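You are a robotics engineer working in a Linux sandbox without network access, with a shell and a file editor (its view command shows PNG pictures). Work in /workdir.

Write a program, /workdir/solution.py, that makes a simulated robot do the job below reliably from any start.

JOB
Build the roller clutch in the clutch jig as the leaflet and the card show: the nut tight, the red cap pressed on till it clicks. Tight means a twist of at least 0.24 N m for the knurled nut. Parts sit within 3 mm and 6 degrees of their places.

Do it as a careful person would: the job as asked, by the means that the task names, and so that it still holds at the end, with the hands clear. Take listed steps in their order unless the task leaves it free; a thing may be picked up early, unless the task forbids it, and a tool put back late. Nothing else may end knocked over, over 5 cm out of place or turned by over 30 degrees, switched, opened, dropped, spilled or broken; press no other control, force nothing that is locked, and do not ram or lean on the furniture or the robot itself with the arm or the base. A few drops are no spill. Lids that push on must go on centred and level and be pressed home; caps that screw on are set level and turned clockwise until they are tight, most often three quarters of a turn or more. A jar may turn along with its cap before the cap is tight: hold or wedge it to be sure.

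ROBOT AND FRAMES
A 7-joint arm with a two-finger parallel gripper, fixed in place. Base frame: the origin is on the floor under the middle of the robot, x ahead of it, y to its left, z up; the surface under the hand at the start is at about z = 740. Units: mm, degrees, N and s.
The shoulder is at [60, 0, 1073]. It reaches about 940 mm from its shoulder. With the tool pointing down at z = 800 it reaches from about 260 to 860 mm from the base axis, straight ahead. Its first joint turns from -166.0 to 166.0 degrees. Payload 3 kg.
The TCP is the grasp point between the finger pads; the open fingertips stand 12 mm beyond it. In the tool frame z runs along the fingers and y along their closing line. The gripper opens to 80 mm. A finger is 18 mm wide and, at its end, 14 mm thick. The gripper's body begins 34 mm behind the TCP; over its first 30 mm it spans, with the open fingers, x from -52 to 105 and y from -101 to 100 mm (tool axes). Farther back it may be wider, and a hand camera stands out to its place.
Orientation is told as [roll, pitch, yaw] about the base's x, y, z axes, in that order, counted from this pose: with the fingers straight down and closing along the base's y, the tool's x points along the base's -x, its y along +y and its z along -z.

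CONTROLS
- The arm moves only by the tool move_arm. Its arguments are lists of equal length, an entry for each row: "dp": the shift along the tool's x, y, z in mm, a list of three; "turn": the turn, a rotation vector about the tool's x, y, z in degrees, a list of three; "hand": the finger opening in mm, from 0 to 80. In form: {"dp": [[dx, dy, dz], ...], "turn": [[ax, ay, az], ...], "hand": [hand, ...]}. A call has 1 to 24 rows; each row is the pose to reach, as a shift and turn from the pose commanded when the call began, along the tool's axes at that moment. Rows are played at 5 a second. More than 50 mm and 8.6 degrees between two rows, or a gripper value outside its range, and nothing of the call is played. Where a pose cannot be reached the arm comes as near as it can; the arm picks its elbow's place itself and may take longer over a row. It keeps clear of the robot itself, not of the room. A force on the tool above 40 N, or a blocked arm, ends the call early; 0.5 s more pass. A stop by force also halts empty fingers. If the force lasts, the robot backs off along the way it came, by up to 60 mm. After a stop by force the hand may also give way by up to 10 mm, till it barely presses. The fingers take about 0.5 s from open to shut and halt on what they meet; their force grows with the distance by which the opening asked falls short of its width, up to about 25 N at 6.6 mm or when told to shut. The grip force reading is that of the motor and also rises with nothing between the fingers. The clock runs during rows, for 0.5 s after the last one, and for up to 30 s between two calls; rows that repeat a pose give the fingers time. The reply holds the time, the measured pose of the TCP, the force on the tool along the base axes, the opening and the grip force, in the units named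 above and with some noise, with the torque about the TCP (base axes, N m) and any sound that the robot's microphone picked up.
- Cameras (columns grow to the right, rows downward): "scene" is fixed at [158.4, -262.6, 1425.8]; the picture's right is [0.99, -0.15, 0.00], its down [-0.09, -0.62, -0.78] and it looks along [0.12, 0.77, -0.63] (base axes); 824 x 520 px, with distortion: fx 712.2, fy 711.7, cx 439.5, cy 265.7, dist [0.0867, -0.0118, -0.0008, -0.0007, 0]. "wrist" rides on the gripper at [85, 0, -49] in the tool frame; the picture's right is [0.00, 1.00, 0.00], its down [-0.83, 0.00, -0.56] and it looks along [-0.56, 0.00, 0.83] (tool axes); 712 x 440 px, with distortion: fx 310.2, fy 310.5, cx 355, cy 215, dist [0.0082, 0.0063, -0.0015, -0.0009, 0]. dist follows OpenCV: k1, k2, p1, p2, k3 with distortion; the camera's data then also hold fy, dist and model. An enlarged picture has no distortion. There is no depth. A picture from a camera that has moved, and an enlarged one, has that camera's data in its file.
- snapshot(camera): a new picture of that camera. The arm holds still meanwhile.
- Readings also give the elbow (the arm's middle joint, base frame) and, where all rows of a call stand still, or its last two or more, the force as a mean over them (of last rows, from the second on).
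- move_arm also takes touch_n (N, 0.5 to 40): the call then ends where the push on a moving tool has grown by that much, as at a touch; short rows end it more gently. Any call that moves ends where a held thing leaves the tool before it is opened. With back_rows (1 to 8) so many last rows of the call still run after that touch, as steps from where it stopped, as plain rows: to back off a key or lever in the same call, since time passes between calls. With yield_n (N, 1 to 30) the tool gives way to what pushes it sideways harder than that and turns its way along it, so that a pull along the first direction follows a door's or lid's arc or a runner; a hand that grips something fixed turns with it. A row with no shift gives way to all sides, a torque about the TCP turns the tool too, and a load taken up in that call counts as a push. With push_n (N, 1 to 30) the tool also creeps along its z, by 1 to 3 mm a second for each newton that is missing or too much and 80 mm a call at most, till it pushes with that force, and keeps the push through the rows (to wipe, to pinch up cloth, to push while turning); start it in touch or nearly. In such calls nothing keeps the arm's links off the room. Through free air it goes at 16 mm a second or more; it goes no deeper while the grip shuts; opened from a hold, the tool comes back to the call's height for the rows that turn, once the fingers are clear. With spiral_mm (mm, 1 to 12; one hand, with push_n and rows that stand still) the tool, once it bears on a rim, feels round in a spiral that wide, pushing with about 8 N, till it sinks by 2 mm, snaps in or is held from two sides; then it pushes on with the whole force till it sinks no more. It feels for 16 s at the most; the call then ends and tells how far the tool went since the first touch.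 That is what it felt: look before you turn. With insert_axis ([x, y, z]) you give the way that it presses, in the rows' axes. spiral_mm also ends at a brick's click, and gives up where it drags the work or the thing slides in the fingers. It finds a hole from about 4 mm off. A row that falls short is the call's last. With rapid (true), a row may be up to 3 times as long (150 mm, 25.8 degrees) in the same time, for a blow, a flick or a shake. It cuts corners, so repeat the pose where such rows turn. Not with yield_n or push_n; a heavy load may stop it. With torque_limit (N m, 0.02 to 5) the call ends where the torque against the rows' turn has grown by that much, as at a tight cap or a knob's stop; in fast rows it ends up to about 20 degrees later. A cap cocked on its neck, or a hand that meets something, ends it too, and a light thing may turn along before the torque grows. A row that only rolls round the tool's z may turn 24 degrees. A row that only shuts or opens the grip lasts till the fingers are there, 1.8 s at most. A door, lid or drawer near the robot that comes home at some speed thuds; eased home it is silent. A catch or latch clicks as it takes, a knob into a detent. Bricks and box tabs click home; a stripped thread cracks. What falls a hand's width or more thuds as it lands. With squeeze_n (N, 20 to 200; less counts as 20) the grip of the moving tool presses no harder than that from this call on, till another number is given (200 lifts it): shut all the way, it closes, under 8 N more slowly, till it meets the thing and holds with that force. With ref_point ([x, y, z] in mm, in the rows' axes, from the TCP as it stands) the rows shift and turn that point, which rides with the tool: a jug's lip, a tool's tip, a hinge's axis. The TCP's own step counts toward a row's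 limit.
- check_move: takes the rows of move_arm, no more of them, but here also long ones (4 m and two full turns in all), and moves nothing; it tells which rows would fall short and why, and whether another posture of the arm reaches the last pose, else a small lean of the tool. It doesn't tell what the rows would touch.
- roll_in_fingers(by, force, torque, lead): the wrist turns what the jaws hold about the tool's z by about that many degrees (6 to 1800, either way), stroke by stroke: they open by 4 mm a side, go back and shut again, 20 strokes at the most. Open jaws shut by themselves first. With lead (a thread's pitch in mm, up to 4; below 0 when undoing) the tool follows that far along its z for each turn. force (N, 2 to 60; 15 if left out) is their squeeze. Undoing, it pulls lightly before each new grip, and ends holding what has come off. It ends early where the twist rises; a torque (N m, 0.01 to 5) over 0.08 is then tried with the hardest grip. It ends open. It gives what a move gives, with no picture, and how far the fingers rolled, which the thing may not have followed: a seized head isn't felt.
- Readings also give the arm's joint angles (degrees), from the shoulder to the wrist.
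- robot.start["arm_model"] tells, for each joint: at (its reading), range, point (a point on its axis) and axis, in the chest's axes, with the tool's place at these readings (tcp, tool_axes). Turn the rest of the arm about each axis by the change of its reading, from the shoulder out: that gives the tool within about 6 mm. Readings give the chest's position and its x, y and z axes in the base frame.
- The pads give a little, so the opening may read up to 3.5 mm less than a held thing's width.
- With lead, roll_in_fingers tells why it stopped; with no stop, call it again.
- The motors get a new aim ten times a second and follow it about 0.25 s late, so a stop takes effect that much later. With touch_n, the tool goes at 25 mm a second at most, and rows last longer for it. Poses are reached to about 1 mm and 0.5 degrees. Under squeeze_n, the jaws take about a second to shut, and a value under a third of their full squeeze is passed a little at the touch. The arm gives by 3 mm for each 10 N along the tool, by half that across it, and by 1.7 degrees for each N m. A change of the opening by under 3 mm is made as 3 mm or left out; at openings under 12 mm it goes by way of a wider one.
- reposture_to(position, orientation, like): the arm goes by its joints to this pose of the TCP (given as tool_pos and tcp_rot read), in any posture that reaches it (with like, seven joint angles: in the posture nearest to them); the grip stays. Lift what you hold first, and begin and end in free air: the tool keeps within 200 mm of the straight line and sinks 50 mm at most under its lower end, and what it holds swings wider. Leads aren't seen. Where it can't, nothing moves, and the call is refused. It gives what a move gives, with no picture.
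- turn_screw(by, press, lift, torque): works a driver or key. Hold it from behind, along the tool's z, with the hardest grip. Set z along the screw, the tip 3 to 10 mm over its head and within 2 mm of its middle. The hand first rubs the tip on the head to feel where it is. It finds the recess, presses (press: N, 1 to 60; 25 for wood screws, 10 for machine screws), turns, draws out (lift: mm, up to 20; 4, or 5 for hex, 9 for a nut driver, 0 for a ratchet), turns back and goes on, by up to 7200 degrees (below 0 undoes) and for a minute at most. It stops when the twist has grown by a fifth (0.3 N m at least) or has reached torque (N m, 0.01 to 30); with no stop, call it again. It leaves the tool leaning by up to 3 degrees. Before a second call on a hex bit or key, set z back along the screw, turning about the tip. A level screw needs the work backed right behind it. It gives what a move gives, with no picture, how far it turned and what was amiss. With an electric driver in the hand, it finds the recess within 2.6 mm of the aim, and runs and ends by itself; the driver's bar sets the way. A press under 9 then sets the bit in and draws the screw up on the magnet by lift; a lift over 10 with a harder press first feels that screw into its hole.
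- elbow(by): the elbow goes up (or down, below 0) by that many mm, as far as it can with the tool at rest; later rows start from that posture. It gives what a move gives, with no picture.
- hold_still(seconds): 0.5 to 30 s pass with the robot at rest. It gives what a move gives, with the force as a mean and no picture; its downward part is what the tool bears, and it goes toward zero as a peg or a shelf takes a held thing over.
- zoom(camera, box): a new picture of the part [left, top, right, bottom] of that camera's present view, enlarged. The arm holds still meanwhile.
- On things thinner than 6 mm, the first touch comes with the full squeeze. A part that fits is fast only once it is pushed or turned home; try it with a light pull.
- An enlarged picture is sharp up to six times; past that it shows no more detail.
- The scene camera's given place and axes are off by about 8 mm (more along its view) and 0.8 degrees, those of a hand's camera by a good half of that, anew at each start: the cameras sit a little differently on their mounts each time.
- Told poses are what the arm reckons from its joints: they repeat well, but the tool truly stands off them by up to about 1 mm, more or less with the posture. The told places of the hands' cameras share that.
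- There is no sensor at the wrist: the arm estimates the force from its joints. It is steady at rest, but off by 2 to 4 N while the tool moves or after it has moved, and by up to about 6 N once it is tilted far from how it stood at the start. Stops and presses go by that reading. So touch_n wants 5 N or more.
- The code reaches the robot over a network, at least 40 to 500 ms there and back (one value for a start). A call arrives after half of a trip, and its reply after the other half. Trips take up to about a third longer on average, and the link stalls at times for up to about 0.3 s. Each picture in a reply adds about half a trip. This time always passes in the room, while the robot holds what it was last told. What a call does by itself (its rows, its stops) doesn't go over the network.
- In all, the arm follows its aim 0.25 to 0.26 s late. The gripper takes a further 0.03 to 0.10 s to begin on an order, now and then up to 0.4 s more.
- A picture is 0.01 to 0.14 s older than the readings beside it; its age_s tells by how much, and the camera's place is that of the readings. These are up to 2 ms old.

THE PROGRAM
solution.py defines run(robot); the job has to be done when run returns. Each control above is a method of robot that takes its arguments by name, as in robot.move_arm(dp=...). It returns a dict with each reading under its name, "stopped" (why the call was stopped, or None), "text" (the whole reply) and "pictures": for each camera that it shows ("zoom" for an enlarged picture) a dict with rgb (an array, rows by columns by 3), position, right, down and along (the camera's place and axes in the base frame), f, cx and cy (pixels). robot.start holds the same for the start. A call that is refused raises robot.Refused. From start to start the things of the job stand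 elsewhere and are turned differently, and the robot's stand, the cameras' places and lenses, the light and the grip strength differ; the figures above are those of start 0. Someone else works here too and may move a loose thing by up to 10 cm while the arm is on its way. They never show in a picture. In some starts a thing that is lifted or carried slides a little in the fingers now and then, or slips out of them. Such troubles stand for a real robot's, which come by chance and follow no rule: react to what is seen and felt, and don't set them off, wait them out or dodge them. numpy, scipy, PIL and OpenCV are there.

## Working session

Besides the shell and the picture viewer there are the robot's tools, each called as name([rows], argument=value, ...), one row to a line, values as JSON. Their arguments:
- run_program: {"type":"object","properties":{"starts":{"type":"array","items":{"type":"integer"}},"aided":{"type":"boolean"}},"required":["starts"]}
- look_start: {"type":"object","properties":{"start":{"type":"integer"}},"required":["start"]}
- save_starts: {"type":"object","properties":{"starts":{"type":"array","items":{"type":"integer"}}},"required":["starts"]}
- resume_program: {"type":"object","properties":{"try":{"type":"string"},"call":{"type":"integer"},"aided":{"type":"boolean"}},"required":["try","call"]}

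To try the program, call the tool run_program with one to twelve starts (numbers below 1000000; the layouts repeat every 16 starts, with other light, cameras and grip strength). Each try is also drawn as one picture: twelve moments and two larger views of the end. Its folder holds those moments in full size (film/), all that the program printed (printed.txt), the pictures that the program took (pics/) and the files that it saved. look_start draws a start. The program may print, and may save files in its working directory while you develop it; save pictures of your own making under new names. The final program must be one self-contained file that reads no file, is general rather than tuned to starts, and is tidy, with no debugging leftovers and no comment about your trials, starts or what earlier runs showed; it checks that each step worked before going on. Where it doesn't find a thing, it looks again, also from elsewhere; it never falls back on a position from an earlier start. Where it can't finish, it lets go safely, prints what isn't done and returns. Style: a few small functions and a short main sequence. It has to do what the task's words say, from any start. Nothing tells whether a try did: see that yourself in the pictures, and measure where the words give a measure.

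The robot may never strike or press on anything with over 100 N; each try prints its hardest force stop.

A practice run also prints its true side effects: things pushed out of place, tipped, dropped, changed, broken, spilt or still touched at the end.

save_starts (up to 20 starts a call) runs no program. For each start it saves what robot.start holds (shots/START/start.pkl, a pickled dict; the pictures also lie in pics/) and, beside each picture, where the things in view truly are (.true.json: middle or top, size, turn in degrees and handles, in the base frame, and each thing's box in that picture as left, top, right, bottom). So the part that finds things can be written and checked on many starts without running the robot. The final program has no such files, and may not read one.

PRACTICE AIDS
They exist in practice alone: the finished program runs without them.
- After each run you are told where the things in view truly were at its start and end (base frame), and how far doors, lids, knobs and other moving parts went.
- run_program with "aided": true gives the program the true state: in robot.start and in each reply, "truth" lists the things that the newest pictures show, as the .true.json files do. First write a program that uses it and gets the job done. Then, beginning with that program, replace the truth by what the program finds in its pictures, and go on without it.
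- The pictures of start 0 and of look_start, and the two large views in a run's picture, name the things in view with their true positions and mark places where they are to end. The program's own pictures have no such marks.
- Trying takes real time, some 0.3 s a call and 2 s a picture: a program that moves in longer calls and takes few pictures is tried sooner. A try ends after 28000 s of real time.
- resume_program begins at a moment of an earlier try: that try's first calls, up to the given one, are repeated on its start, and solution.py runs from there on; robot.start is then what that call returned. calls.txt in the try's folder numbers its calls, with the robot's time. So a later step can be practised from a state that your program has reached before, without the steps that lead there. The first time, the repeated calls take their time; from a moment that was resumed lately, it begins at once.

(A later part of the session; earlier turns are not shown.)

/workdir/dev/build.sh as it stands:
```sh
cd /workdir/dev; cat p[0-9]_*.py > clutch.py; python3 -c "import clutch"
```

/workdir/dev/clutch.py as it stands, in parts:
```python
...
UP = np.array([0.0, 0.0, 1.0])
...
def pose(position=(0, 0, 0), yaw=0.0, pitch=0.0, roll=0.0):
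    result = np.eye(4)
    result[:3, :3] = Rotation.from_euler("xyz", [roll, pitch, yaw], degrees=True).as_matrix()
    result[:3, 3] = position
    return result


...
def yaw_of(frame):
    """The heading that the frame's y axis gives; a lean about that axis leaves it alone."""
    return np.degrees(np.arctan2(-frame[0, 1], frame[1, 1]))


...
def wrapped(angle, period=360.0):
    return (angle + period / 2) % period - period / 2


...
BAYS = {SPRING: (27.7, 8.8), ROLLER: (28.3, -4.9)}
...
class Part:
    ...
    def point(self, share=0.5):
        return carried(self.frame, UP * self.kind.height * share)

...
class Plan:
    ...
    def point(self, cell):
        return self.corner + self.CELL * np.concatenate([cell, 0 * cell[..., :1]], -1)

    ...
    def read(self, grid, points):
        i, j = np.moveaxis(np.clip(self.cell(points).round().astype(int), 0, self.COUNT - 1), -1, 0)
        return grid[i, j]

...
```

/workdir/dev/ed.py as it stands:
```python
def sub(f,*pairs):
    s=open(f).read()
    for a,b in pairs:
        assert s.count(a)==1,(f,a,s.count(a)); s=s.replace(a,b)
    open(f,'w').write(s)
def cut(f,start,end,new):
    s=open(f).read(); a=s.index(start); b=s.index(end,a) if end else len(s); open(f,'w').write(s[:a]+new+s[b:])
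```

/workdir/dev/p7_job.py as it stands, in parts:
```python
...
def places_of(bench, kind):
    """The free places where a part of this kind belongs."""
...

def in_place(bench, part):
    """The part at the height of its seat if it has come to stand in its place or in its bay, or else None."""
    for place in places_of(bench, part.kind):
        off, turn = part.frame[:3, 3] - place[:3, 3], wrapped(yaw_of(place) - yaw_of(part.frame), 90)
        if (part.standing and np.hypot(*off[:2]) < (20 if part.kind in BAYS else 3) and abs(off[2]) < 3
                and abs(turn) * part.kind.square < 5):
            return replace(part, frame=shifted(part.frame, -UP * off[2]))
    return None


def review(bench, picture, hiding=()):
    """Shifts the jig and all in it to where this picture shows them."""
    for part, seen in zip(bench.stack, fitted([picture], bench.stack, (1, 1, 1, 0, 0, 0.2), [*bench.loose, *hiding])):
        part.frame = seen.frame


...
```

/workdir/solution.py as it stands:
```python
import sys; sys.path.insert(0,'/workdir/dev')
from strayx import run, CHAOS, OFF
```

run_program(starts=[8,9,2], aided=true)

```text
start 8: the program ran to its end; ended at 880 s after 506 calls; force stops 0; side effects: none; picture: runs/087_start8/film.png
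truly, at the start (base frame, mm): clutch shaft middle [349.0, 335.0, 780.0], turned -51.0 degrees; bronze bush middle [500.0, -16.0, 744.0], turned -56.0 degrees; clutch drum middle [454.0, 420.0, 755.0], turned 76.0 degrees; cam star middle [376.0, 156.0, 750.0], turned 3.0 degrees; rubber spring middle [407.0, 305.0, 750.0], turned 107.0 degrees; steel roller middle [535.0, 269.0, 750.0], turned -126.0 degrees; rubber spring middle [546.0, -98.0, 750.0], turned -117.0 degrees; steel roller middle [579.0, -43.0, 750.0], turned -180.0 degrees; rubber spring middle [342.0, 222.0, 750.0], turned 109.0 degrees; steel roller middle [361.0, 98.0, 750.0], turned 86.0 degrees; rubber spring middle [474.0, -161.0, 750.0], turned -63.0 degrees; steel roller middle [434.0, 68.0, 750.0], turned -45.0 degrees; clutch cover middle [628.0, 231.0, 746.0], turned -146.0 degrees; knurled nut middle [369.0, 50.0, 745.0], turned -90.0 degrees; thread cap middle [319.0, -141.0, 747.0], turned -1.0 degrees; clutch leaflet middle [815.0, 115.0, 873.0], turned -94.0 degrees
truly, at the end (base frame, mm): clutch drum middle [502.0, 125.0, 788.0], turned 101.0 degrees; steel roller middle [531.0, 122.0, 788.0], turned -146.0 degrees; steel roller middle [499.0, 97.0, 788.0], turned -5.0 degrees; clutch cover middle [502.0, 125.0, 805.0], turned -149.0 degrees; knurled nut middle [502.0, 125.0, 817.0], turned -103.0 degrees; thread cap middle [502.0, 125.0, 831.0], turned 60.0 degrees; clutch leaflet middle [815.0, 115.0, 873.0], turned -94.0 degrees; clutch card middle [730.0, 471.0, 829.0], turned -75.0 degrees
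event: the clutch shaft slipped out of the fingers
event: the clutch drum slipped out of the fingers
turn 12: before s5.0 s10.0 star 0.0 drum 45.0
   after s10.0 s10.0 star 0.0 drum 57.0
event: the rubber spring slipped out of the fingers
turn 23: before s-1.0 s10.0 s10.0 star 0.0 drum 57.0
   after s10.0 s10.0 s10.0 star 0.0 drum 81.0
turn 10: before s9.0 r-8.0 s9.0 r-2.0 s10.0 s10.0 star 0.0 drum 81.0
   after s9.5 r-3.5 s9.5 r-2.5 s10.5 s10.5 star 1.0 drum 92.0
turn 11: before s9.5 r-3.5 s9.5 r-2.5 s9.5 r-5.5 s10.5 r-7.5 star 1.0 drum 92.0
   after s9.6 r-3.6 s9.6 r-2.6 s9.6 r-3.5 s10.6 r-3.5 star 3.0 drum 103.0
final s9.6 r-3.6 s9.6 r-2.6 s9.6 r-3.5 s10.6 r-3.5 star 3.0 drum 103.0
The clutch is built: the nut is tight and the cap has clicked.

start 9: the program ran to its end; ended at 1032 s after 524 calls; force stops 0; side effects: none; picture: runs/087_start9/film.png
truly, at the start (base frame, mm): clutch shaft middle [29.0, 557.0, 780.0], turned 165.0 degrees; bronze bush middle [158.0, 496.0, 744.0], turned 58.0 degrees; clutch drum middle [94.0, 829.0, 755.0], turned 132.0 degrees; cam star middle [131.0, 711.0, 750.0], turned 46.0 degrees; rubber spring middle [424.0, 337.0, 750.0], turned 114.0 degrees; steel roller middle [157.0, 427.0, 750.0], turned -35.0 degrees; rubber spring middle [359.0, 615.0, 750.0], turned -130.0 degrees; steel roller middle [328.0, 484.0, 750.0], turned -46.0 degrees; rubber spring middle [433.0, 515.0, 750.0], turned -92.0 degrees; steel roller middle [290.0, 660.0, 750.0], turned 86.0 degrees; rubber spring middle [245.0, 514.0, 750.0], turned 180.0 degrees; steel roller middle [359.0, 546.0, 750.0], turned -22.0 degrees; clutch cover middle [232.0, 784.0, 746.0], turned -134.0 degrees; knurled nut middle [305.0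, 397.0, 745.0], turned 109.0 degrees; thread cap middle [332.0, 578.0, 747.0], turned 158.0 degrees
truly, at the end (base frame, mm): clutch drum middle [231.0, 620.0, 788.0], turned 138.0 degrees; steel roller middle [209.0, 603.0, 788.0], turned -46.0 degrees; clutch cover middle [231.0, 620.0, 805.0], turned -136.0 degrees; knurled nut middle [231.0, 620.0, 817.0], turned 109.0 degrees; thread cap middle [231.0, 620.0, 831.0], turned 113.0 degrees; clutch leaflet middle [464.0, 825.0, 873.0], turned -48.0 degrees; clutch card middle [154.0, 1010.0, 829.0], turned -65.0 degrees
event: the clutch shaft slipped out of the fingers
event: the bronze bush slipped out of the fingers
event: the bronze bush slipped out of the fingers
turn 14: before s9.9 s4.2 star -45.0 drum 85.0
   after s9.4 s9.4 star -44.0 drum 98.0
turn 22: before s10.6 s7.8 s9.9 s0.7 star -45.0 drum 98.0
   after s10.1 s9.4 s9.4 s9.5 star -44.0 drum 120.0
turn 11: before s10.8 r-4.0 s9.4 r-9.0 s9.4 s10.1 star -44.0 drum 120.0
   after s10.1 r-2.6 s9.4 r-3.3 s9.4 s10.1 star -44.0 drum 131.0
turn 9: before s10.6 r-2.1 s9.2 r-2.8 s9.9 r-7.1 s9.9 r-5.7 star -45.0 drum 131.0
   after s10.1 r-1.9 s9.4 r-2.7 s10.1 r-2.6 s10.1 r-2.6 star -44.0 drum 140.0
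final s10.1 r-1.9 s9.4 r-2.7 s10.1 r-2.6 s10.1 r-2.6 star -44.0 drum 140.0
The clutch is built: the nut is tight and the cap has clicked.

start 2: the program ran to its end; ended at 336 s after 240 calls; force stops 0; side effects: none; picture: runs/087_start2/film.png
truly, at the start (base frame, mm): clutch shaft middle [644.0, -71.0, 780.0], turned 18.0 degrees; bronze bush middle [579.0, -310.0, 744.0], turned 37.0 degrees; clutch drum middle [519.0, -174.0, 755.0], turned 79.0 degrees; cam star middle [327.0, -238.0, 750.0], turned -141.0 degrees; rubber spring middle [378.0, -115.0, 750.0], turned 49.0 degrees; steel roller middle [363.0, -399.0, 750.0], turned -160.0 degrees; rubber spring middle [396.0, -156.0, 750.0], turned -32.0 degrees; steel roller middle [376.0, -296.0, 750.0], turned 97.0 degrees; rubber spring middle [213.0, -369.0, 750.0], turned 37.0 degrees; steel roller middle [510.0, -389.0, 750.0], turned 15.0 degrees; rubber spring middle [192.0, -344.0, 750.0], turned 19.0 degrees; steel roller middle [251.0, -443.0, 750.0], turned 50.0 degrees; clutch cover middle [399.0, -537.0, 746.0], turned 141.0 degrees; knurled nut middle [160.0, -377.0, 745.0], turned 130.0 degrees; thread cap middle [423.0, -87.0, 747.0], turned -63.0 degrees; clutch card middle [754.0, -274.0, 829.0], turned -167.0 degrees
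truly, at the end (base frame, mm): clutch shaft middle [444.0, -337.0, 790.0], turned -45.0 degrees; clutch drum middle [444.0, -338.0, 788.0], turned 75.0 degrees; cam star middle [444.0, -337.0, 789.0], turned -135.0 degrees; rubber spring middle [419.0, -324.0, 788.0], turned 2.0 degrees; steel roller middle [363.0, -399.0, 750.0], turned -160.0 degrees; rubber spring middle [424.0, -357.0, 788.0], turned 13.0 degrees; steel roller middle [376.0, -296.0, 750.0], turned 97.0 degrees; rubber spring middle [456.0, -311.0, 788.0], turned 140.0 degrees; steel roller middle [510.0, -389.0, 750.0], turned 15.0 degrees; rubber spring middle [470.0, -349.0, 788.0], turned 57.0 degrees; steel roller middle [251.0, -443.0, 750.0], turned 50.0 degrees; clutch cover middle [399.0, -537.0, 746.0], turned 141.0 degrees; knurled nut middle [160.0, -377.0, 745.0], turned 130.0 degrees; thread cap middle [423.0, -87.0, 747.0], turned -63.0 degrees
turn 11: before s5.7 s8.5 star -135.0 drum 63.0
   after s9.9 s9.9 star -135.0 drum 75.0
Not done: a place is out of reach. Not built in: rubber spring, steel roller, steel roller, steel roller, steel roller, clutch cover, knurled nut, thread cap.
```

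```bash
cd /workdir; L=runs/087_start2/log.txt; n=$(grep -n "CHAOS stray" $L | tail -1 | cut -d: -f1); tail -n +$n $L | grep -v "^  #\|measure\|EASIEST" | cut -c1-210; for s in 8 9; do L=runs/087_start$s/log.txt;  n=$(grep -n "CHAOS stray rubber spring 9" $L | tail -1 | cut -d: -f1); tail -n +$n $L | grep "^INSPECT\|^LOCATE\|^TURN" | head -5 | cut -c1-170; done; ls runs/087_start2 | grep loc | tail -3
```

```text
CHAOS stray rubber spring 9
REVIEW clutch jig [ 442.84 -338.02  741.18] ypr [-44.96  -0.    -0.  ] s0.00
INSPECT False rubber spring [  9.41 -26.75  37.02] ypr [60.12  0.    0.  ] s0.18 | T [424.0, -357.0, 788.0] y13.0 t0 z[778.0, 798.0]
IDENT [865.6  -93.59 740.71] 7.6 knurled nut [ 160.04 -377.66  740.71] ypr [-0.  0.  0.] s0.80 | T [160.0, -377.0, 745.0] y130.0 t0 z[740.0, 751.0]
FALLEN rubber spring [ 430.6  -363.6   788.71] 55 [-42. -14.  14.  42.] cpu 21 (np.float64(0.64), 7)
LOCATE [ 422.9 -356.5  788.7] tilt 7 s0.64 | T [424.0, -357.0, 788.0] y13.0 t0 z[778.0, 798.0]
EVENT OutOfReach a place is out of reach
WALL 496 {'move_arm': 278, 'reposture_to': 6, 'snapshot': 14, 'zoom': 120, 'check_move': 14}
INSPECT False rubber spring [-27.23  -8.35  37.17] ypr [-44.83   0.    -0.  ] s0.19 | T [474.0, 126.0, 788.0] y54.0 t0 z[778.0, 798.0]
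LOCATE [473.6 126.3 788.1] tilt 0 s0.60 | T [474.0, 126.0, 788.0] y54.0 t0 z[778.0, 798.0]
INSPECT True rubber spring [-27.79   1.    37.73] ypr [-0.38  0.    0.  ] s0.77 | T [474.0, 126.0, 788.0] y54.0 t0 z[778.0, 798.0]
TURN 22.75808133884102
INSPECT True rubber spring [-26.04  -9.65  37.27] ypr [-179.77   -0.      0.  ] s0.64 | T [476.0, 115.0, 788.0] y78.0 t0 z[778.0, 798.0]
INSPECT False rubber spring [26.92  9.08 37.06] ypr [150.5   0.    0. ] s0.16 | T [251.0, 601.0, 788.0] y-150.0 t0 z[778.0, 798.0]
LOCATE [250.9 600.8 788.7] tilt 0 s0.80 | T [251.0, 601.0, 788.0] y-150.0 t0 z[778.0, 798.0]
INSPECT True rubber spring [27.18  0.04 37.54] ypr [-164.85   -0.      0.  ] s0.77 | T [251.0, 601.0, 788.0] y-150.0 t0 z[778.0, 798.0]
TURN 22.222095695496957
INSPECT True rubber spring [25.38 10.   37.51] ypr [ 0.51  0.   -0.  ] s0.71 | T [256.0, 609.0, 788.0] y-126.0 t0 z[778.0, 798.0]
o_0235_loc0.png
o_0235_loc1.png
o_0235_loc2.png
```

```bash
cd /workdir/dev; python3 - <<'E'
from ed import *
cut('p7_job.py','def in_place(bench, part):','def review(','''def in_place(bench, part):
    """The part, upright at the height of its seat, if it has come to stand in its place or bay; or else None."""
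    reach, tilt = (20, 15) if part.kind in BAYS else (3, 1)
    foot, yaw = part.point() - UP * part.kind.height / 2, yaw_of(part.frame)
    for place in places_of(bench, part.kind):
        off, turn = foot - place[:3, 3], wrapped(yaw_of(place) - yaw, 90)
        if part.tilt < tilt and np.hypot(*off[:2]) < reach and abs(off[2]) < 3 and abs(turn) * part.kind.square < 5:
            return Part(part.kind, pose(foot - UP * off[2], yaw))
    return None


''')
E
sh build.sh; awk 'length>120' clutch.py; cd ..; diff final_solution.py dev/clutch.py | grep -c '^[<>]'
```

```text
68
```

run_program(starts=[2,13], aided=true)

```text
start 2: the program ran to its end; ended at 1060 s after 481 calls; force stops 0; side effects: none; picture: runs/088_start2/film.png
truly, at the start (base frame, mm): clutch shaft middle [644.0, -71.0, 780.0], turned 18.0 degrees; bronze bush middle [579.0, -310.0, 744.0], turned 37.0 degrees; clutch drum middle [519.0, -174.0, 755.0], turned 79.0 degrees; cam star middle [327.0, -238.0, 750.0], turned -141.0 degrees; rubber spring middle [378.0, -115.0, 750.0], turned 49.0 degrees; steel roller middle [363.0, -399.0, 750.0], turned -160.0 degrees; rubber spring middle [396.0, -156.0, 750.0], turned -32.0 degrees; steel roller middle [376.0, -296.0, 750.0], turned 97.0 degrees; rubber spring middle [213.0, -369.0, 750.0], turned 37.0 degrees; steel roller middle [510.0, -389.0, 750.0], turned 15.0 degrees; rubber spring middle [192.0, -344.0, 750.0], turned 19.0 degrees; steel roller middle [251.0, -443.0, 750.0], turned 50.0 degrees; clutch cover middle [399.0, -537.0, 746.0], turned 141.0 degrees; knurled nut middle [160.0, -377.0, 745.0], turned 130.0 degrees; thread cap middle [423.0, -87.0, 747.0], turned -63.0 degrees; clutch card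 middle [754.0, -274.0, 829.0], turned -167.0 degrees
truly, at the end (base frame, mm): clutch drum middle [443.0, -338.0, 788.0], turned 121.0 degrees; cam star middle [443.0, -337.0, 789.0], turned -137.0 degrees; clutch cover middle [443.0, -337.0, 805.0], turned 152.0 degrees; knurled nut middle [443.0, -337.0, 817.0], turned 142.0 degrees; thread cap middle [444.0, -337.0, 832.0], turned -93.0 degrees; clutch leaflet middle [618.0, -613.0, 873.0], turned -131.0 degrees; clutch card middle [754.0, -274.0, 829.0], turned -167.0 degrees
turn 12: before s4.9 s8.5 star -135.0 drum 64.0
   after s9.9 s9.9 star -135.0 drum 76.0
turn 24: before s8.5 s0.0 s9.9 s9.9 star -135.0 drum 76.0
   after s9.4 s9.4 s9.4 s10.1 star -134.0 drum 100.0
turn 10: before s9.4 r-7.6 s9.4 s9.4 s10.1 r-4.7 star -134.0 drum 100.0
   after s9.7 r-4.5 s9.7 s9.7 s10.4 r-2.4 star -133.0 drum 108.0
turn 10: before s9.0 r-3.1 s9.0 r-8.1 s10.4 r-5.2 s11.1 r-2.4 star -133.0 drum 108.0
   after s9.2 r-2.9 s10.0 r-3.6 s9.9 r-3.6 s10.6 r-2.9 star -132.0 drum 118.0
final s9.2 r-2.9 s10.0 r-3.6 s9.9 r-3.6 s10.6 r-2.9 star -132.0 drum 118.0
The clutch is built: the nut is tight and the cap has clicked.

start 13: the program ran to its end; ended at 838 s after 425 calls; force stops 0; side effects: none; picture: runs/088_start13/film.png
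truly, at the start (base frame, mm): clutch shaft middle [345.0, 543.0, 780.0], turned -56.0 degrees; bronze bush middle [6.0, 590.0, 744.0], turned 52.0 degrees; clutch drum middle [115.0, 688.0, 755.0], turned -91.0 degrees; cam star middle [225.0, 807.0, 750.0], turned -37.0 degrees; rubber spring middle [107.0, 485.0, 750.0], turned -123.0 degrees; steel roller middle [462.0, 591.0, 750.0], turned -96.0 degrees; rubber spring middle [86.0, 561.0, 750.0], turned -19.0 degrees; steel roller middle [143.0, 557.0, 750.0], turned -178.0 degrees; rubber spring middle [445.0, 538.0, 750.0], turned 60.0 degrees; steel roller middle [291.0, 651.0, 750.0], turned -72.0 degrees; rubber spring middle [498.0, 463.0, 750.0], turned 89.0 degrees; steel roller middle [244.0, 666.0, 750.0], turned 156.0 degrees; clutch cover middle [361.0, 332.0, 746.0], turned 12.0 degrees; knurled nut middle [533.0, 581.0, 745.0], turned 60.0 degrees; thread cap middle [189.0, 441.0, 747.0], turned 48.0 degrees
truly, at the end (base frame, mm): clutch drum middle [267.0, 585.0, 788.0], turned -56.0 degrees; clutch cover middle [266.0, 584.0, 805.0], turned 40.0 degrees; knurled nut middle [267.0, 585.0, 817.0], turned 61.0 degrees; thread cap middle [267.0, 585.0, 832.0], turned 49.0 degrees; clutch leaflet middle [542.0, 770.0, 873.0], turned -43.0 degrees; clutch card middle [156.0, 978.0, 829.0], turned -48.0 degrees
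turn 11: before s5.7 s9.9 star -135.0 drum -106.0
   after s9.9 s10.6 star -135.0 drum -95.0
turn 25: before s9.9 s0.0 s8.5 s10.6 star -135.0 drum -95.0
   after s9.4 s9.5 s8.7 s10.1 star -134.0 drum -71.0
turn 7: before s9.9 r-3.5 s9.9 r-6.4 s9.9 s10.6 star -135.0 drum -71.0
   after s9.4 r-2.6 s9.5 r-3.3 s9.4 s10.1 star -134.0 drum -65.0
turn 10: before s9.9 r-2.8 s9.9 r-2.8 s9.9 r-7.1 s10.6 r-3.5 star -135.0 drum -65.0
   after s9.7 r-3.1 s10.4 r-3.1 s10.4 r-3.1 s9.7 r-2.4 star -133.0 drum -55.0
final s9.7 r-3.1 s10.4 r-3.1 s10.4 r-3.1 s9.7 r-2.4 star -133.0 drum -55.0
The clutch is built: the nut is tight and the cap has clicked.
```

```bash
cd /workdir; mkdir -p dev_bak5; cp dev/p[0-9]_*.py dev/clutch.py dev_bak5/; cp dev/clutch.py solution.py; python3 -c "import ast;ast.parse(open('solution.py').read())"; python3 -m pyflakes solution.py 2>&1 | head -3
```

```text
python3.13: No module named pyflakes
```

run_program(starts=[142,143,144,145,146,147,148,149,150,151,152,153])

```text
start 142: the program ran to its end; ended at 718 s after 344 calls; force stops 0; side effects: none; picture: runs/089_start142/film.png
truly, at the start (base frame, mm): clutch shaft middle [33.0, 653.0, 780.0], turned -35.0 degrees; bronze bush middle [101.0, 527.0, 744.0], turned 139.0 degrees; clutch drum middle [269.0, 332.0, 755.0], turned -128.0 degrees; cam star middle [188.0, 606.0, 750.0], turned 63.0 degrees; rubber spring middle [446.0, 231.0, 750.0], turned -134.0 degrees; steel roller middle [357.0, 265.0, 750.0], turned -32.0 degrees; rubber spring middle [294.0, 253.0, 750.0], turned 116.0 degrees; steel roller middle [356.0, 631.0, 750.0], turned 94.0 degrees; rubber spring middle [381.0, 592.0, 750.0], turned -73.0 degrees; steel roller middle [366.0, 374.0,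 750.0], turned -53.0 degrees; rubber spring middle [372.0, 538.0, 750.0], turned -148.0 degrees; steel roller middle [485.0, 332.0, 750.0], turned -152.0 degrees; clutch cover middle [410.0, 429.0, 746.0], turned 42.0 degrees; knurled nut middle [512.0, 467.0, 745.0], turned 63.0 degrees; thread cap middle [298.0, 205.0, 747.0], turned -85.0 degrees
truly, at the end (base frame, mm): clutch drum middle [302.0, 479.0, 788.0], turned -130.0 degrees; steel roller middle [317.0, 454.0, 788.0], turned -26.0 degrees; clutch cover middle [302.0, 479.0, 805.0], turned 85.0 degrees; knurled nut middle [302.0, 479.0, 817.0], turned 63.0 degrees; thread cap middle [302.0, 479.0, 832.0], turned -68.0 degrees; clutch leaflet middle [552.0, 658.0, 873.0], turned -49.0 degrees; clutch card middle [339.0, 895.0, 829.0], turned -53.0 degrees
The clutch is built: the nut is tight and the cap has clicked.

start 143: the program ran to its end; ended at 756 s after 376 calls; force stops 0; side effects: none; picture: runs/089_start143/film.png
truly, at the start (base frame, mm): clutch shaft middle [161.0, 517.0, 780.0], turned 57.0 degrees; bronze bush middle [270.0, 322.0, 744.0], turned 154.0 degrees; clutch drum middle [102.0, 752.0, 755.0], turned 83.0 degrees; cam star middle [18.0, 610.0, 750.0], turned 156.0 degrees; rubber spring middle [383.0, 385.0, 750.0], turned 54.0 degrees; steel roller middle [390.0, 718.0, 750.0], turned -171.0 degrees; rubber spring middle [208.0, 548.0, 750.0], turned 70.0 degrees; steel roller middle [480.0, 279.0, 750.0], turned -31.0 degrees; rubber spring middle [355.0, 476.0, 750.0], turned 168.0 degrees; steel roller middle [140.0, 412.0, 750.0], turned 158.0 degrees; rubber spring middle [450.0, 568.0, 750.0], turned 97.0 degrees; steel roller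 middle [215.0, 492.0, 750.0], turned -133.0 degrees; clutch cover middle [480.0, 413.0, 746.0], turned -165.0 degrees; knurled nut middle [385.0, 446.0, 745.0], turned -51.0 degrees; thread cap middle [571.0, 485.0, 747.0], turned 25.0 degrees
truly, at the end (base frame, mm): clutch drum middle [301.0, 549.0, 788.0], turned 66.0 degrees; cam star middle [302.0, 549.0, 789.0], turned 133.0 degrees; steel roller middle [277.0, 533.0, 788.0], turned -8.0 degrees; rubber spring middle [288.0, 524.0, 788.0], turned 158.0 degrees; steel roller middle [317.0, 526.0, 788.0], turned -104.0 degrees; clutch cover middle [302.0, 550.0, 805.0], turned -152.0 degrees; knurled nut middle [302.0, 549.0, 817.0], turned -80.0 degrees; thread cap middle [302.0, 549.0, 831.0], turned 40.0 degrees; clutch leaflet middle [556.0, 740.0, 873.0], turned -45.0 degrees; clutch card middle [235.0, 877.0, 829.0], turned -51.0 degrees
The clutch is built: the nut is tight and the cap has clicked.

start 144: the program ran to its end; ended at 691 s after 350 calls; force stops 0; side effects: none; picture: runs/089_start144/film.png
truly, at the start (base frame, mm): clutch shaft middle [298.0, 643.0, 780.0], turned -70.0 degrees; bronze bush middle [333.0, 444.0, 744.0], turned -131.0 degrees; clutch drum middle [83.0, 576.0, 755.0], turned 132.0 degrees; cam star middle [72.0, 732.0, 750.0], turned 7.0 degrees; rubber spring middle [373.0, 621.0, 750.0], turned 81.0 degrees; steel roller middle [360.0, 397.0, 750.0], turned -53.0 degrees; rubber spring middle [51.0, 445.0, 750.0], turned -104.0 degrees; steel roller middle [412.0, 373.0, 750.0], turned -90.0 degrees; rubber spring middle [336.0, 261.0, 750.0], turned -22.0 degrees; steel roller middle [397.0, 195.0, 750.0], turned -89.0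 degrees; rubber spring middle [397.0, 243.0, 750.0], turned -163.0 degrees; steel roller middle [212.0, 370.0, 750.0], turned 84.0 degrees; clutch cover middle [474.0, 435.0, 746.0], turned 82.0 degrees; knurled nut middle [219.0, 427.0, 745.0], turned 121.0 degrees; thread cap middle [391.0, 539.0, 747.0], turned -135.0 degrees; clutch leaflet middle [507.0, 720.0, 873.0], turned -49.0 degrees
truly, at the end (base frame, mm): clutch drum middle [266.0, 515.0, 788.0], turned 116.0 degrees; steel roller middle [243.0, 499.0, 788.0], turned 67.0 degrees; clutch cover middle [267.0, 515.0, 805.0], turned 110.0 degrees; knurled nut middle [267.0, 514.0, 817.0], turned 152.0 degrees; thread cap middle [267.0, 514.0, 831.0], turned -119.0 degrees; clutch leaflet middle [507.0, 720.0, 873.0], turned -49.0 degrees; clutch card middle [176.0, 831.0, 829.0], turned -45.0 degrees
The clutch is built: the nut is tight and the cap has clicked.

start 145: the program ran to its end; ended at 658 s after 347 calls; force stops 1, the hardest at 40 N; side effects: none; picture: runs/089_start145/film.png
truly, at the start (base frame, mm): clutch shaft middle [236.0, 447.0, 780.0], turned -157.0 degrees; bronze bush middle [397.0, 637.0, 744.0], turned 156.0 degrees; clutch drum middle [-32.0, 764.0, 755.0], turned 92.0 degrees; cam star middle [176.0, 714.0, 750.0], turned -96.0 degrees; rubber spring middle [362.0, 540.0, 750.0], turned 96.0 degrees; steel roller middle [325.0, 350.0, 750.0], turned -110.0 degrees; rubber spring middle [270.0, 341.0, 750.0], turned 122.0 degrees; steel roller middle [545.0, 369.0, 750.0], turned 52.0 degrees; rubber spring middle [259.0, 685.0, 750.0], turned 52.0 degrees; steel roller middle [339.0, 401.0, 750.0], turned 125.0 degrees; rubber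 spring middle [206.0, 368.0, 750.0], turned -75.0 degrees; steel roller middle [416.0, 432.0, 750.0], turned 169.0 degrees; clutch cover middle [94.0, 597.0, 746.0], turned 177.0 degrees; knurled nut middle [279.0, 738.0, 745.0], turned 6.0 degrees; thread cap middle [333.0, 476.0, 747.0], turned -159.0 degrees
truly, at the end (base frame, mm): clutch drum middle [267.0, 585.0, 788.0], turned 76.0 degrees; clutch cover middle [267.0, 584.0, 805.0], turned 160.0 degrees; knurled nut middle [267.0, 585.0, 817.0], turned 6.0 degrees; thread cap middle [267.0, 585.0, 831.0], turned -159.0 degrees; clutch leaflet middle [477.0, 793.0, 873.0], turned -46.0 degrees; clutch card middle [171.0, 950.0, 829.0], turned -53.0 degrees
The clutch is built: the nut is tight and the cap has clicked.

start 146: the program ran to its end; ended at 717 s after 357 calls; force stops 0; side effects: none; picture: runs/089_start146/film.png
truly, at the start (base frame, mm): clutch shaft middle [643.0, -72.0, 780.0], turned 18.0 degrees; bronze bush middle [578.0, -310.0, 744.0], turned 37.0 degrees; clutch drum middle [519.0, -174.0, 755.0], turned 79.0 degrees; cam star middle [326.0, -238.0, 750.0], turned -141.0 degrees; rubber spring middle [378.0, -116.0, 750.0], turned 49.0 degrees; steel roller middle [363.0, -399.0, 750.0], turned -160.0 degrees; rubber spring middle [396.0, -156.0, 750.0], turned -32.0 degrees; steel roller middle [375.0, -296.0, 750.0], turned 97.0 degrees; rubber spring middle [213.0, -369.0, 750.0], turned 37.0 degrees; steel roller middle [510.0, -389.0, 750.0], turned 15.0 degrees; rubber spring middle [192.0, -345.0, 750.0], turned 19.0 degrees; steel roller middle [251.0, -443.0, 750.0], turned 50.0 degrees; clutch cover middle [398.0, -537.0, 746.0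], turned 141.0 degrees; knurled nut middle [160.0, -377.0, 745.0], turned 130.0 degrees; thread cap middle [423.0, -87.0, 747.0], turned -63.0 degrees
truly, at the end (base frame, mm): clutch drum middle [443.0, -338.0, 788.0], turned 67.0 degrees; cam star middle [443.0, -337.0, 789.0], turned -138.0 degrees; clutch cover middle [443.0, -338.0, 805.0], turned 153.0 degrees; knurled nut middle [443.0, -337.0, 817.0], turned 136.0 degrees; thread cap middle [443.0, -337.0, 831.0], turned -92.0 degrees; clutch leaflet middle [618.0, -613.0, 873.0], turned -131.0 degrees; clutch card middle [754.0, -275.0, 829.0], turned -168.0 degrees
The clutch is built: the nut is tight and the cap has clicked.

start 147: the program ran to its end; ended at 738 s after 374 calls; force stops 0; side effects: none; picture: runs/089_start147/film.png
truly, at the start (base frame, mm): clutch shaft middle [372.0, 602.0, 780.0], turned -137.0 degrees; bronze bush middle [314.0, 341.0, 744.0], turned -142.0 degrees; clutch drum middle [121.0, 685.0, 755.0], turned -24.0 degrees; cam star middle [161.0, 531.0, 750.0], turned -45.0 degrees; rubber spring middle [453.0, 416.0, 750.0], turned 24.0 degrees; steel roller middle [505.0, 156.0, 750.0], turned 65.0 degrees; rubber spring middle [373.0, 377.0, 750.0], turned 81.0 degrees; steel roller middle [513.0, 635.0, 750.0], turned -180.0 degrees; rubber spring middle [291.0, 487.0, 750.0], turned 99.0 degrees; steel roller middle [352.0, 452.0, 750.0], turned 33.0 degrees; rubber spring middle [309.0, 446.0, 750.0], turned -149.0 degrees; steel roller middle [624.0, 450.0, 750.0], turned -104.0 degrees; clutch cover middle [547.0, 309.0, 746.0], turned -76.0 degrees; knurled nut middle [675.0, 422.0, 745.0], turned -139.0 degrees; thread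 cap middle [495.0, 451.0, 747.0], turned 138.0 degrees; grey plug middle [-49.0, 712.0, 747.0], turned -45.0 degrees
truly, at the end (base frame, mm): clutch drum middle [408.0, 515.0, 788.0], turned -53.0 degrees; cam star middle [408.0, 514.0, 789.0], turned -46.0 degrees; steel roller middle [386.0, 498.0, 788.0], turned -134.0 degrees; clutch cover middle [409.0, 515.0, 805.0], turned -47.0 degrees; knurled nut middle [408.0, 514.0, 817.0], turned -120.0 degrees; thread cap middle [408.0, 514.0, 831.0], turned 93.0 degrees; clutch leaflet middle [698.0, 686.0, 873.0], turned -46.0 degrees; clutch card middle [325.0, 862.0, 829.0], turned -28.0 degrees
The clutch is built: the nut is tight and the cap has clicked.

start 148: the program ran to its end; ended at 611 s after 349 calls; force stops 0; side effects: none; picture: runs/089_start148/film.png
truly, at the start (base frame, mm): clutch shaft middle [697.0, -43.0, 780.0], turned -44.0 degrees; bronze bush middle [526.0, 226.0, 744.0], turned 53.0 degrees; clutch drum middle [523.0, 418.0, 755.0], turned -8.0 degrees; cam star middle [370.0, 395.0, 750.0], turned -150.0 degrees; rubber spring middle [665.0, -164.0, 750.0], turned 109.0 degrees; steel roller middle [656.0, 113.0, 750.0], turned 167.0 degrees; rubber spring middle [458.0, 95.0, 750.0], turned 134.0 degrees; steel roller middle [364.0, -85.0, 750.0], turned 135.0 degrees; rubber spring middle [741.0, 115.0, 750.0], turned 14.0 degrees; steel roller middle [666.0, 279.0, 750.0], turned 46.0 degrees; rubber spring middle [653.0, 39.0, 750.0], turned -67.0 degrees; steel roller middle [532.0, -122.0, 750.0], turned 55.0 degrees; clutch cover middle [453.0, 5.0, 746.0], turned -85.0 degrees; knurled nut middle [473.0, 314.0, 745.0], turned -106.0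 degrees; thread cap middle [543.0, 319.0, 747.0], turned -65.0 degrees; clutch leaflet middle [872.0, 110.0, 873.0], turned -88.0 degrees
truly, at the end (base frame, mm): clutch drum middle [551.0, 125.0, 788.0], turned -39.0 degrees; steel roller middle [524.0, 130.0, 788.0], turned 30.0 degrees; clutch cover middle [551.0, 125.0, 805.0], turned -72.0 degrees; knurled nut middle [552.0, 125.0, 817.0], turned -134.0 degrees; thread cap middle [552.0, 125.0, 831.0], turned -80.0 degrees; clutch leaflet middle [872.0, 110.0, 873.0], turned -88.0 degrees; clutch card middle [793.0, 457.0, 829.0], turned -108.0 degrees
The clutch is built: the nut is tight and the cap has clicked.

start 149: the program ran to its end; ended at 1037 s after 477 calls; force stops 0; side effects: none; picture: runs/089_start149/film.png
truly, at the start (base frame, mm): clutch shaft middle [593.0, 390.0, 780.0], turned 99.0 degrees; bronze bush middle [654.0, 275.0, 744.0], turned 104.0 degrees; clutch drum middle [537.0, 488.0, 755.0], turned 75.0 degrees; cam star middle [384.0, 427.0, 750.0], turned -62.0 degrees; rubber spring middle [444.0, 340.0, 750.0], turned -88.0 degrees; steel roller middle [535.0, 162.0, 750.0], turned 61.0 degrees; rubber spring middle [417.0, 132.0, 750.0], turned -144.0 degrees; steel roller middle [535.0, 65.0, 750.0], turned -32.0 degrees; rubber spring middle [511.0, 286.0, 750.0], turned 96.0 degrees; steel roller middle [418.0, 16.0, 750.0], turned 117.0 degrees; rubber spring middle [363.0, 185.0, 750.0], turned -56.0 degrees; steel roller middle [505.0, 350.0, 750.0], turned -180.0 degrees; clutch cover middle [616.0, 11.0, 746.0], turned 135.0 degrees; knurled nut middle [479.0, 151.0, 745.0], turned 168.0 degrees; thread cap middle [576.0, 273.0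, 747.0], turned 41.0 degrees; grey plug middle [319.0, 688.0, 747.0], turned -90.0 degrees
truly, at the end (base frame, mm): clutch drum middle [502.0, 225.0, 788.0], turned 74.0 degrees; cam star middle [502.0, 225.0, 789.0], turned 176.0 degrees; steel roller middle [497.0, 198.0, 788.0], turned 31.0 degrees; rubber spring middle [473.0, 217.0, 788.0], turned -172.0 degrees; steel roller middle [475.0, 230.0, 788.0], turned 147.0 degrees; clutch cover middle [502.0, 225.0, 805.0], turned 162.0 degrees; knurled nut middle [502.0, 225.0, 817.0], turned 92.0 degrees; thread cap middle [502.0, 225.0, 831.0], turned 71.0 degrees; clutch leaflet middle [805.0, 209.0, 873.0], turned -92.0 degrees; clutch card middle [711.0, 552.0, 829.0], turned -127.0 degrees
The clutch is built: the nut is tight and the cap has clicked.

start 150: the program ran to its end; ended at 769 s after 355 calls; force stops 0; side effects: none; picture: runs/089_start150/film.png
truly, at the start (base frame, mm): clutch shaft middle [296.0, 435.0, 780.0], turned 129.0 degrees; bronze bush middle [420.0, 319.0, 744.0], turned -119.0 degrees; clutch drum middle [279.0, 806.0, 755.0], turned -72.0 degrees; cam star middle [119.0, 727.0, 750.0], turned 169.0 degrees; rubber spring middle [583.0, 466.0, 750.0], turned -43.0 degrees; steel roller middle [422.0, 420.0, 750.0], turned -68.0 degrees; rubber spring middle [505.0, 313.0, 750.0], turned -127.0 degrees; steel roller middle [623.0, 605.0, 750.0], turned -47.0 degrees; rubber spring middle [553.0, 547.0, 750.0], turned 104.0 degrees; steel roller middle [470.0, 413.0, 750.0], turned 141.0 degrees; rubber spring middle [632.0, 459.0, 750.0], turned -4.0 degrees; steel roller middle [543.0, 453.0, 750.0], turned -71.0 degrees; clutch cover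 middle [420.0, 742.0, 746.0], turned 126.0 degrees; knurled nut middle [367.0, 578.0, 745.0], turned -171.0 degrees; thread cap middle [540.0, 391.0, 747.0], turned -76.0 degrees
truly, at the end (base frame, mm): clutch drum middle [444.0, 550.0, 788.0], turned 141.0 degrees; steel roller middle [461.0, 526.0, 788.0], turned -159.0 degrees; clutch cover middle [444.0, 550.0, 805.0], turned -24.0 degrees; knurled nut middle [444.0, 549.0, 817.0], turned 99.0 degrees; thread cap middle [444.0, 549.0, 831.0], turned -61.0 degrees; clutch leaflet middle [663.0, 769.0, 873.0], turned -45.0 degrees
The clutch is built: the nut is tight and the cap has clicked.

start 151: the program ran to its end; ended at 783 s after 423 calls; force stops 0; side effects: none; picture: runs/089_start151/film.png
truly, at the start (base frame, mm): clutch shaft middle [389.0, 314.0, 780.0], turned -45.0 degrees; bronze bush middle [409.0, 153.0, 744.0], turned 8.0 degrees; clutch drum middle [640.0, 298.0, 755.0], turned -79.0 degrees; cam star middle [511.0, 392.0, 750.0], turned 0.0 degrees; rubber spring middle [604.0, -149.0, 750.0], turned -53.0 degrees; steel roller middle [545.0, -114.0, 750.0], turned 93.0 degrees; rubber spring middle [545.0, 293.0, 750.0], turned -148.0 degrees; steel roller middle [672.0, -161.0, 750.0], turned -38.0 degrees; rubber spring middle [671.0, 10.0, 750.0], turned -137.0 degrees; steel roller middle [473.0, 163.0, 750.0], turned -177.0 degrees; rubber spring middle [635.0, -83.0, 750.0], turned -153.0 degrees; steel roller middle [616.0, 32.0, 750.0], turned 93.0 degrees; clutch cover middle [467.0, -57.0, 746.0], turned 22.0 degrees; knurled nut middle [677.0, 121.0, 745.0], turned -176.0 degrees; thread cap middle [631.0, 119.0, 747.0], turned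 -1.0 degrees; clutch leaflet middle [852.0, 82.0, 873.0], turned -88.0 degrees
truly, at the end (base frame, mm): clutch drum middle [552.0, 125.0, 788.0], turned -96.0 degrees; cam star middle [552.0, 125.0, 789.0], turned -92.0 degrees; clutch cover middle [552.0, 125.0, 805.0], turned 49.0 degrees; knurled nut middle [552.0, 125.0, 817.0], turned 154.0 degrees; thread cap middle [552.0, 125.0, 831.0], turned -166.0 degrees; clutch leaflet middle [852.0, 82.0, 873.0], turned -88.0 degrees
The clutch is built: the nut is tight and the cap has clicked.

start 152: the program ran to its end; ended at 713 s after 405 calls; force stops 0; side effects: none; picture: runs/089_start152/film.png
truly, at the start (base frame, mm): clutch shaft middle [349.0, 335.0, 780.0], turned -51.0 degrees; bronze bush middle [500.0, -16.0, 744.0], turned -56.0 degrees; clutch drum middle [454.0, 420.0, 755.0], turned 76.0 degrees; cam star middle [376.0, 156.0, 750.0], turned 3.0 degrees; rubber spring middle [407.0, 305.0, 750.0], turned 107.0 degrees; steel roller middle [535.0, 269.0, 750.0], turned -126.0 degrees; rubber spring middle [546.0, -98.0, 750.0], turned -117.0 degrees; steel roller middle [579.0, -43.0, 750.0], turned -180.0 degrees; rubber spring middle [342.0, 222.0, 750.0], turned 109.0 degrees; steel roller middle [361.0, 98.0, 750.0], turned 86.0 degrees; rubber spring middle [474.0, -161.0, 750.0], turned -63.0 degrees; steel roller middle [434.0, 68.0, 750.0], turned -45.0 degrees; clutch cover middle [628.0, 231.0, 746.0], turned -146.0 degrees; knurled nut middle [369.0, 50.0, 745.0], turned -90.0 degrees; thread cap middle [319.0, -141.0, 747.0], turned -1.0 degrees
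truly, at the end (base frame, mm): clutch drum middle [502.0, 126.0, 788.0], turned 45.0 degrees; steel roller middle [474.0, 131.0, 788.0], turned 39.0 degrees; clutch cover middle [502.0, 125.0, 805.0], turned -149.0 degrees; knurled nut middle [502.0, 125.0, 817.0], turned -104.0 degrees; thread cap middle [502.0, 125.0, 831.0], turned 59.0 degrees; clutch leaflet middle [815.0, 115.0, 873.0], turned -94.0 degrees; clutch card middle [730.0, 471.0, 829.0], turned -75.0 degrees
The clutch is built: the nut is tight and the cap has clicked.

start 153: the program ran to its end; ended at 614 s after 347 calls; force stops 0; side effects: none; picture: runs/089_start153/film.png
truly, at the start (base frame, mm): clutch shaft middle [29.0, 557.0, 780.0], turned 165.0 degrees; bronze bush middle [158.0, 496.0, 744.0], turned 58.0 degrees; clutch drum middle [94.0, 829.0, 755.0], turned 132.0 degrees; cam star middle [131.0, 711.0, 750.0], turned 46.0 degrees; rubber spring middle [424.0, 337.0, 750.0], turned 114.0 degrees; steel roller middle [157.0, 427.0, 750.0], turned -35.0 degrees; rubber spring middle [359.0, 615.0, 750.0], turned -130.0 degrees; steel roller middle [328.0, 484.0, 750.0], turned -46.0 degrees; rubber spring middle [433.0, 515.0, 750.0], turned -92.0 degrees; steel roller middle [290.0, 660.0, 750.0], turned 86.0 degrees; rubber spring middle [245.0, 514.0, 750.0], turned 180.0 degrees; steel roller middle [359.0, 546.0, 750.0], turned -22.0 degrees; clutch cover middle [232.0, 784.0, 746.0], turned -134.0 degrees; knurled nut middle [305.0, 397.0, 745.0], turned 109.0 degrees; thread cap middle [332.0, 578.0, 747.0], turned 158.0 degrees
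truly, at the end (base frame, mm): clutch drum middle [231.0, 620.0, 788.0], turned 83.0 degrees; cam star middle [231.0, 620.0, 789.0], turned -46.0 degrees; rubber spring middle [217.0, 594.0, 788.0], turned -143.0 degrees; steel roller middle [249.0, 597.0, 788.0], turned -35.0 degrees; steel roller middle [208.0, 605.0, 788.0], turned -52.0 degrees; clutch cover middle [231.0, 620.0, 805.0], turned -135.0 degrees; knurled nut middle [231.0, 620.0, 817.0], turned 111.0 degrees; thread cap middle [231.0, 620.0, 831.0], turned 113.0 degrees; clutch leaflet middle [464.0, 825.0, 873.0], turned -48.0 degrees; clutch card middle [154.0, 1010.0, 829.0], turned -65.0 degrees
The clutch is built: the nut is tight and the cap has clicked.
```

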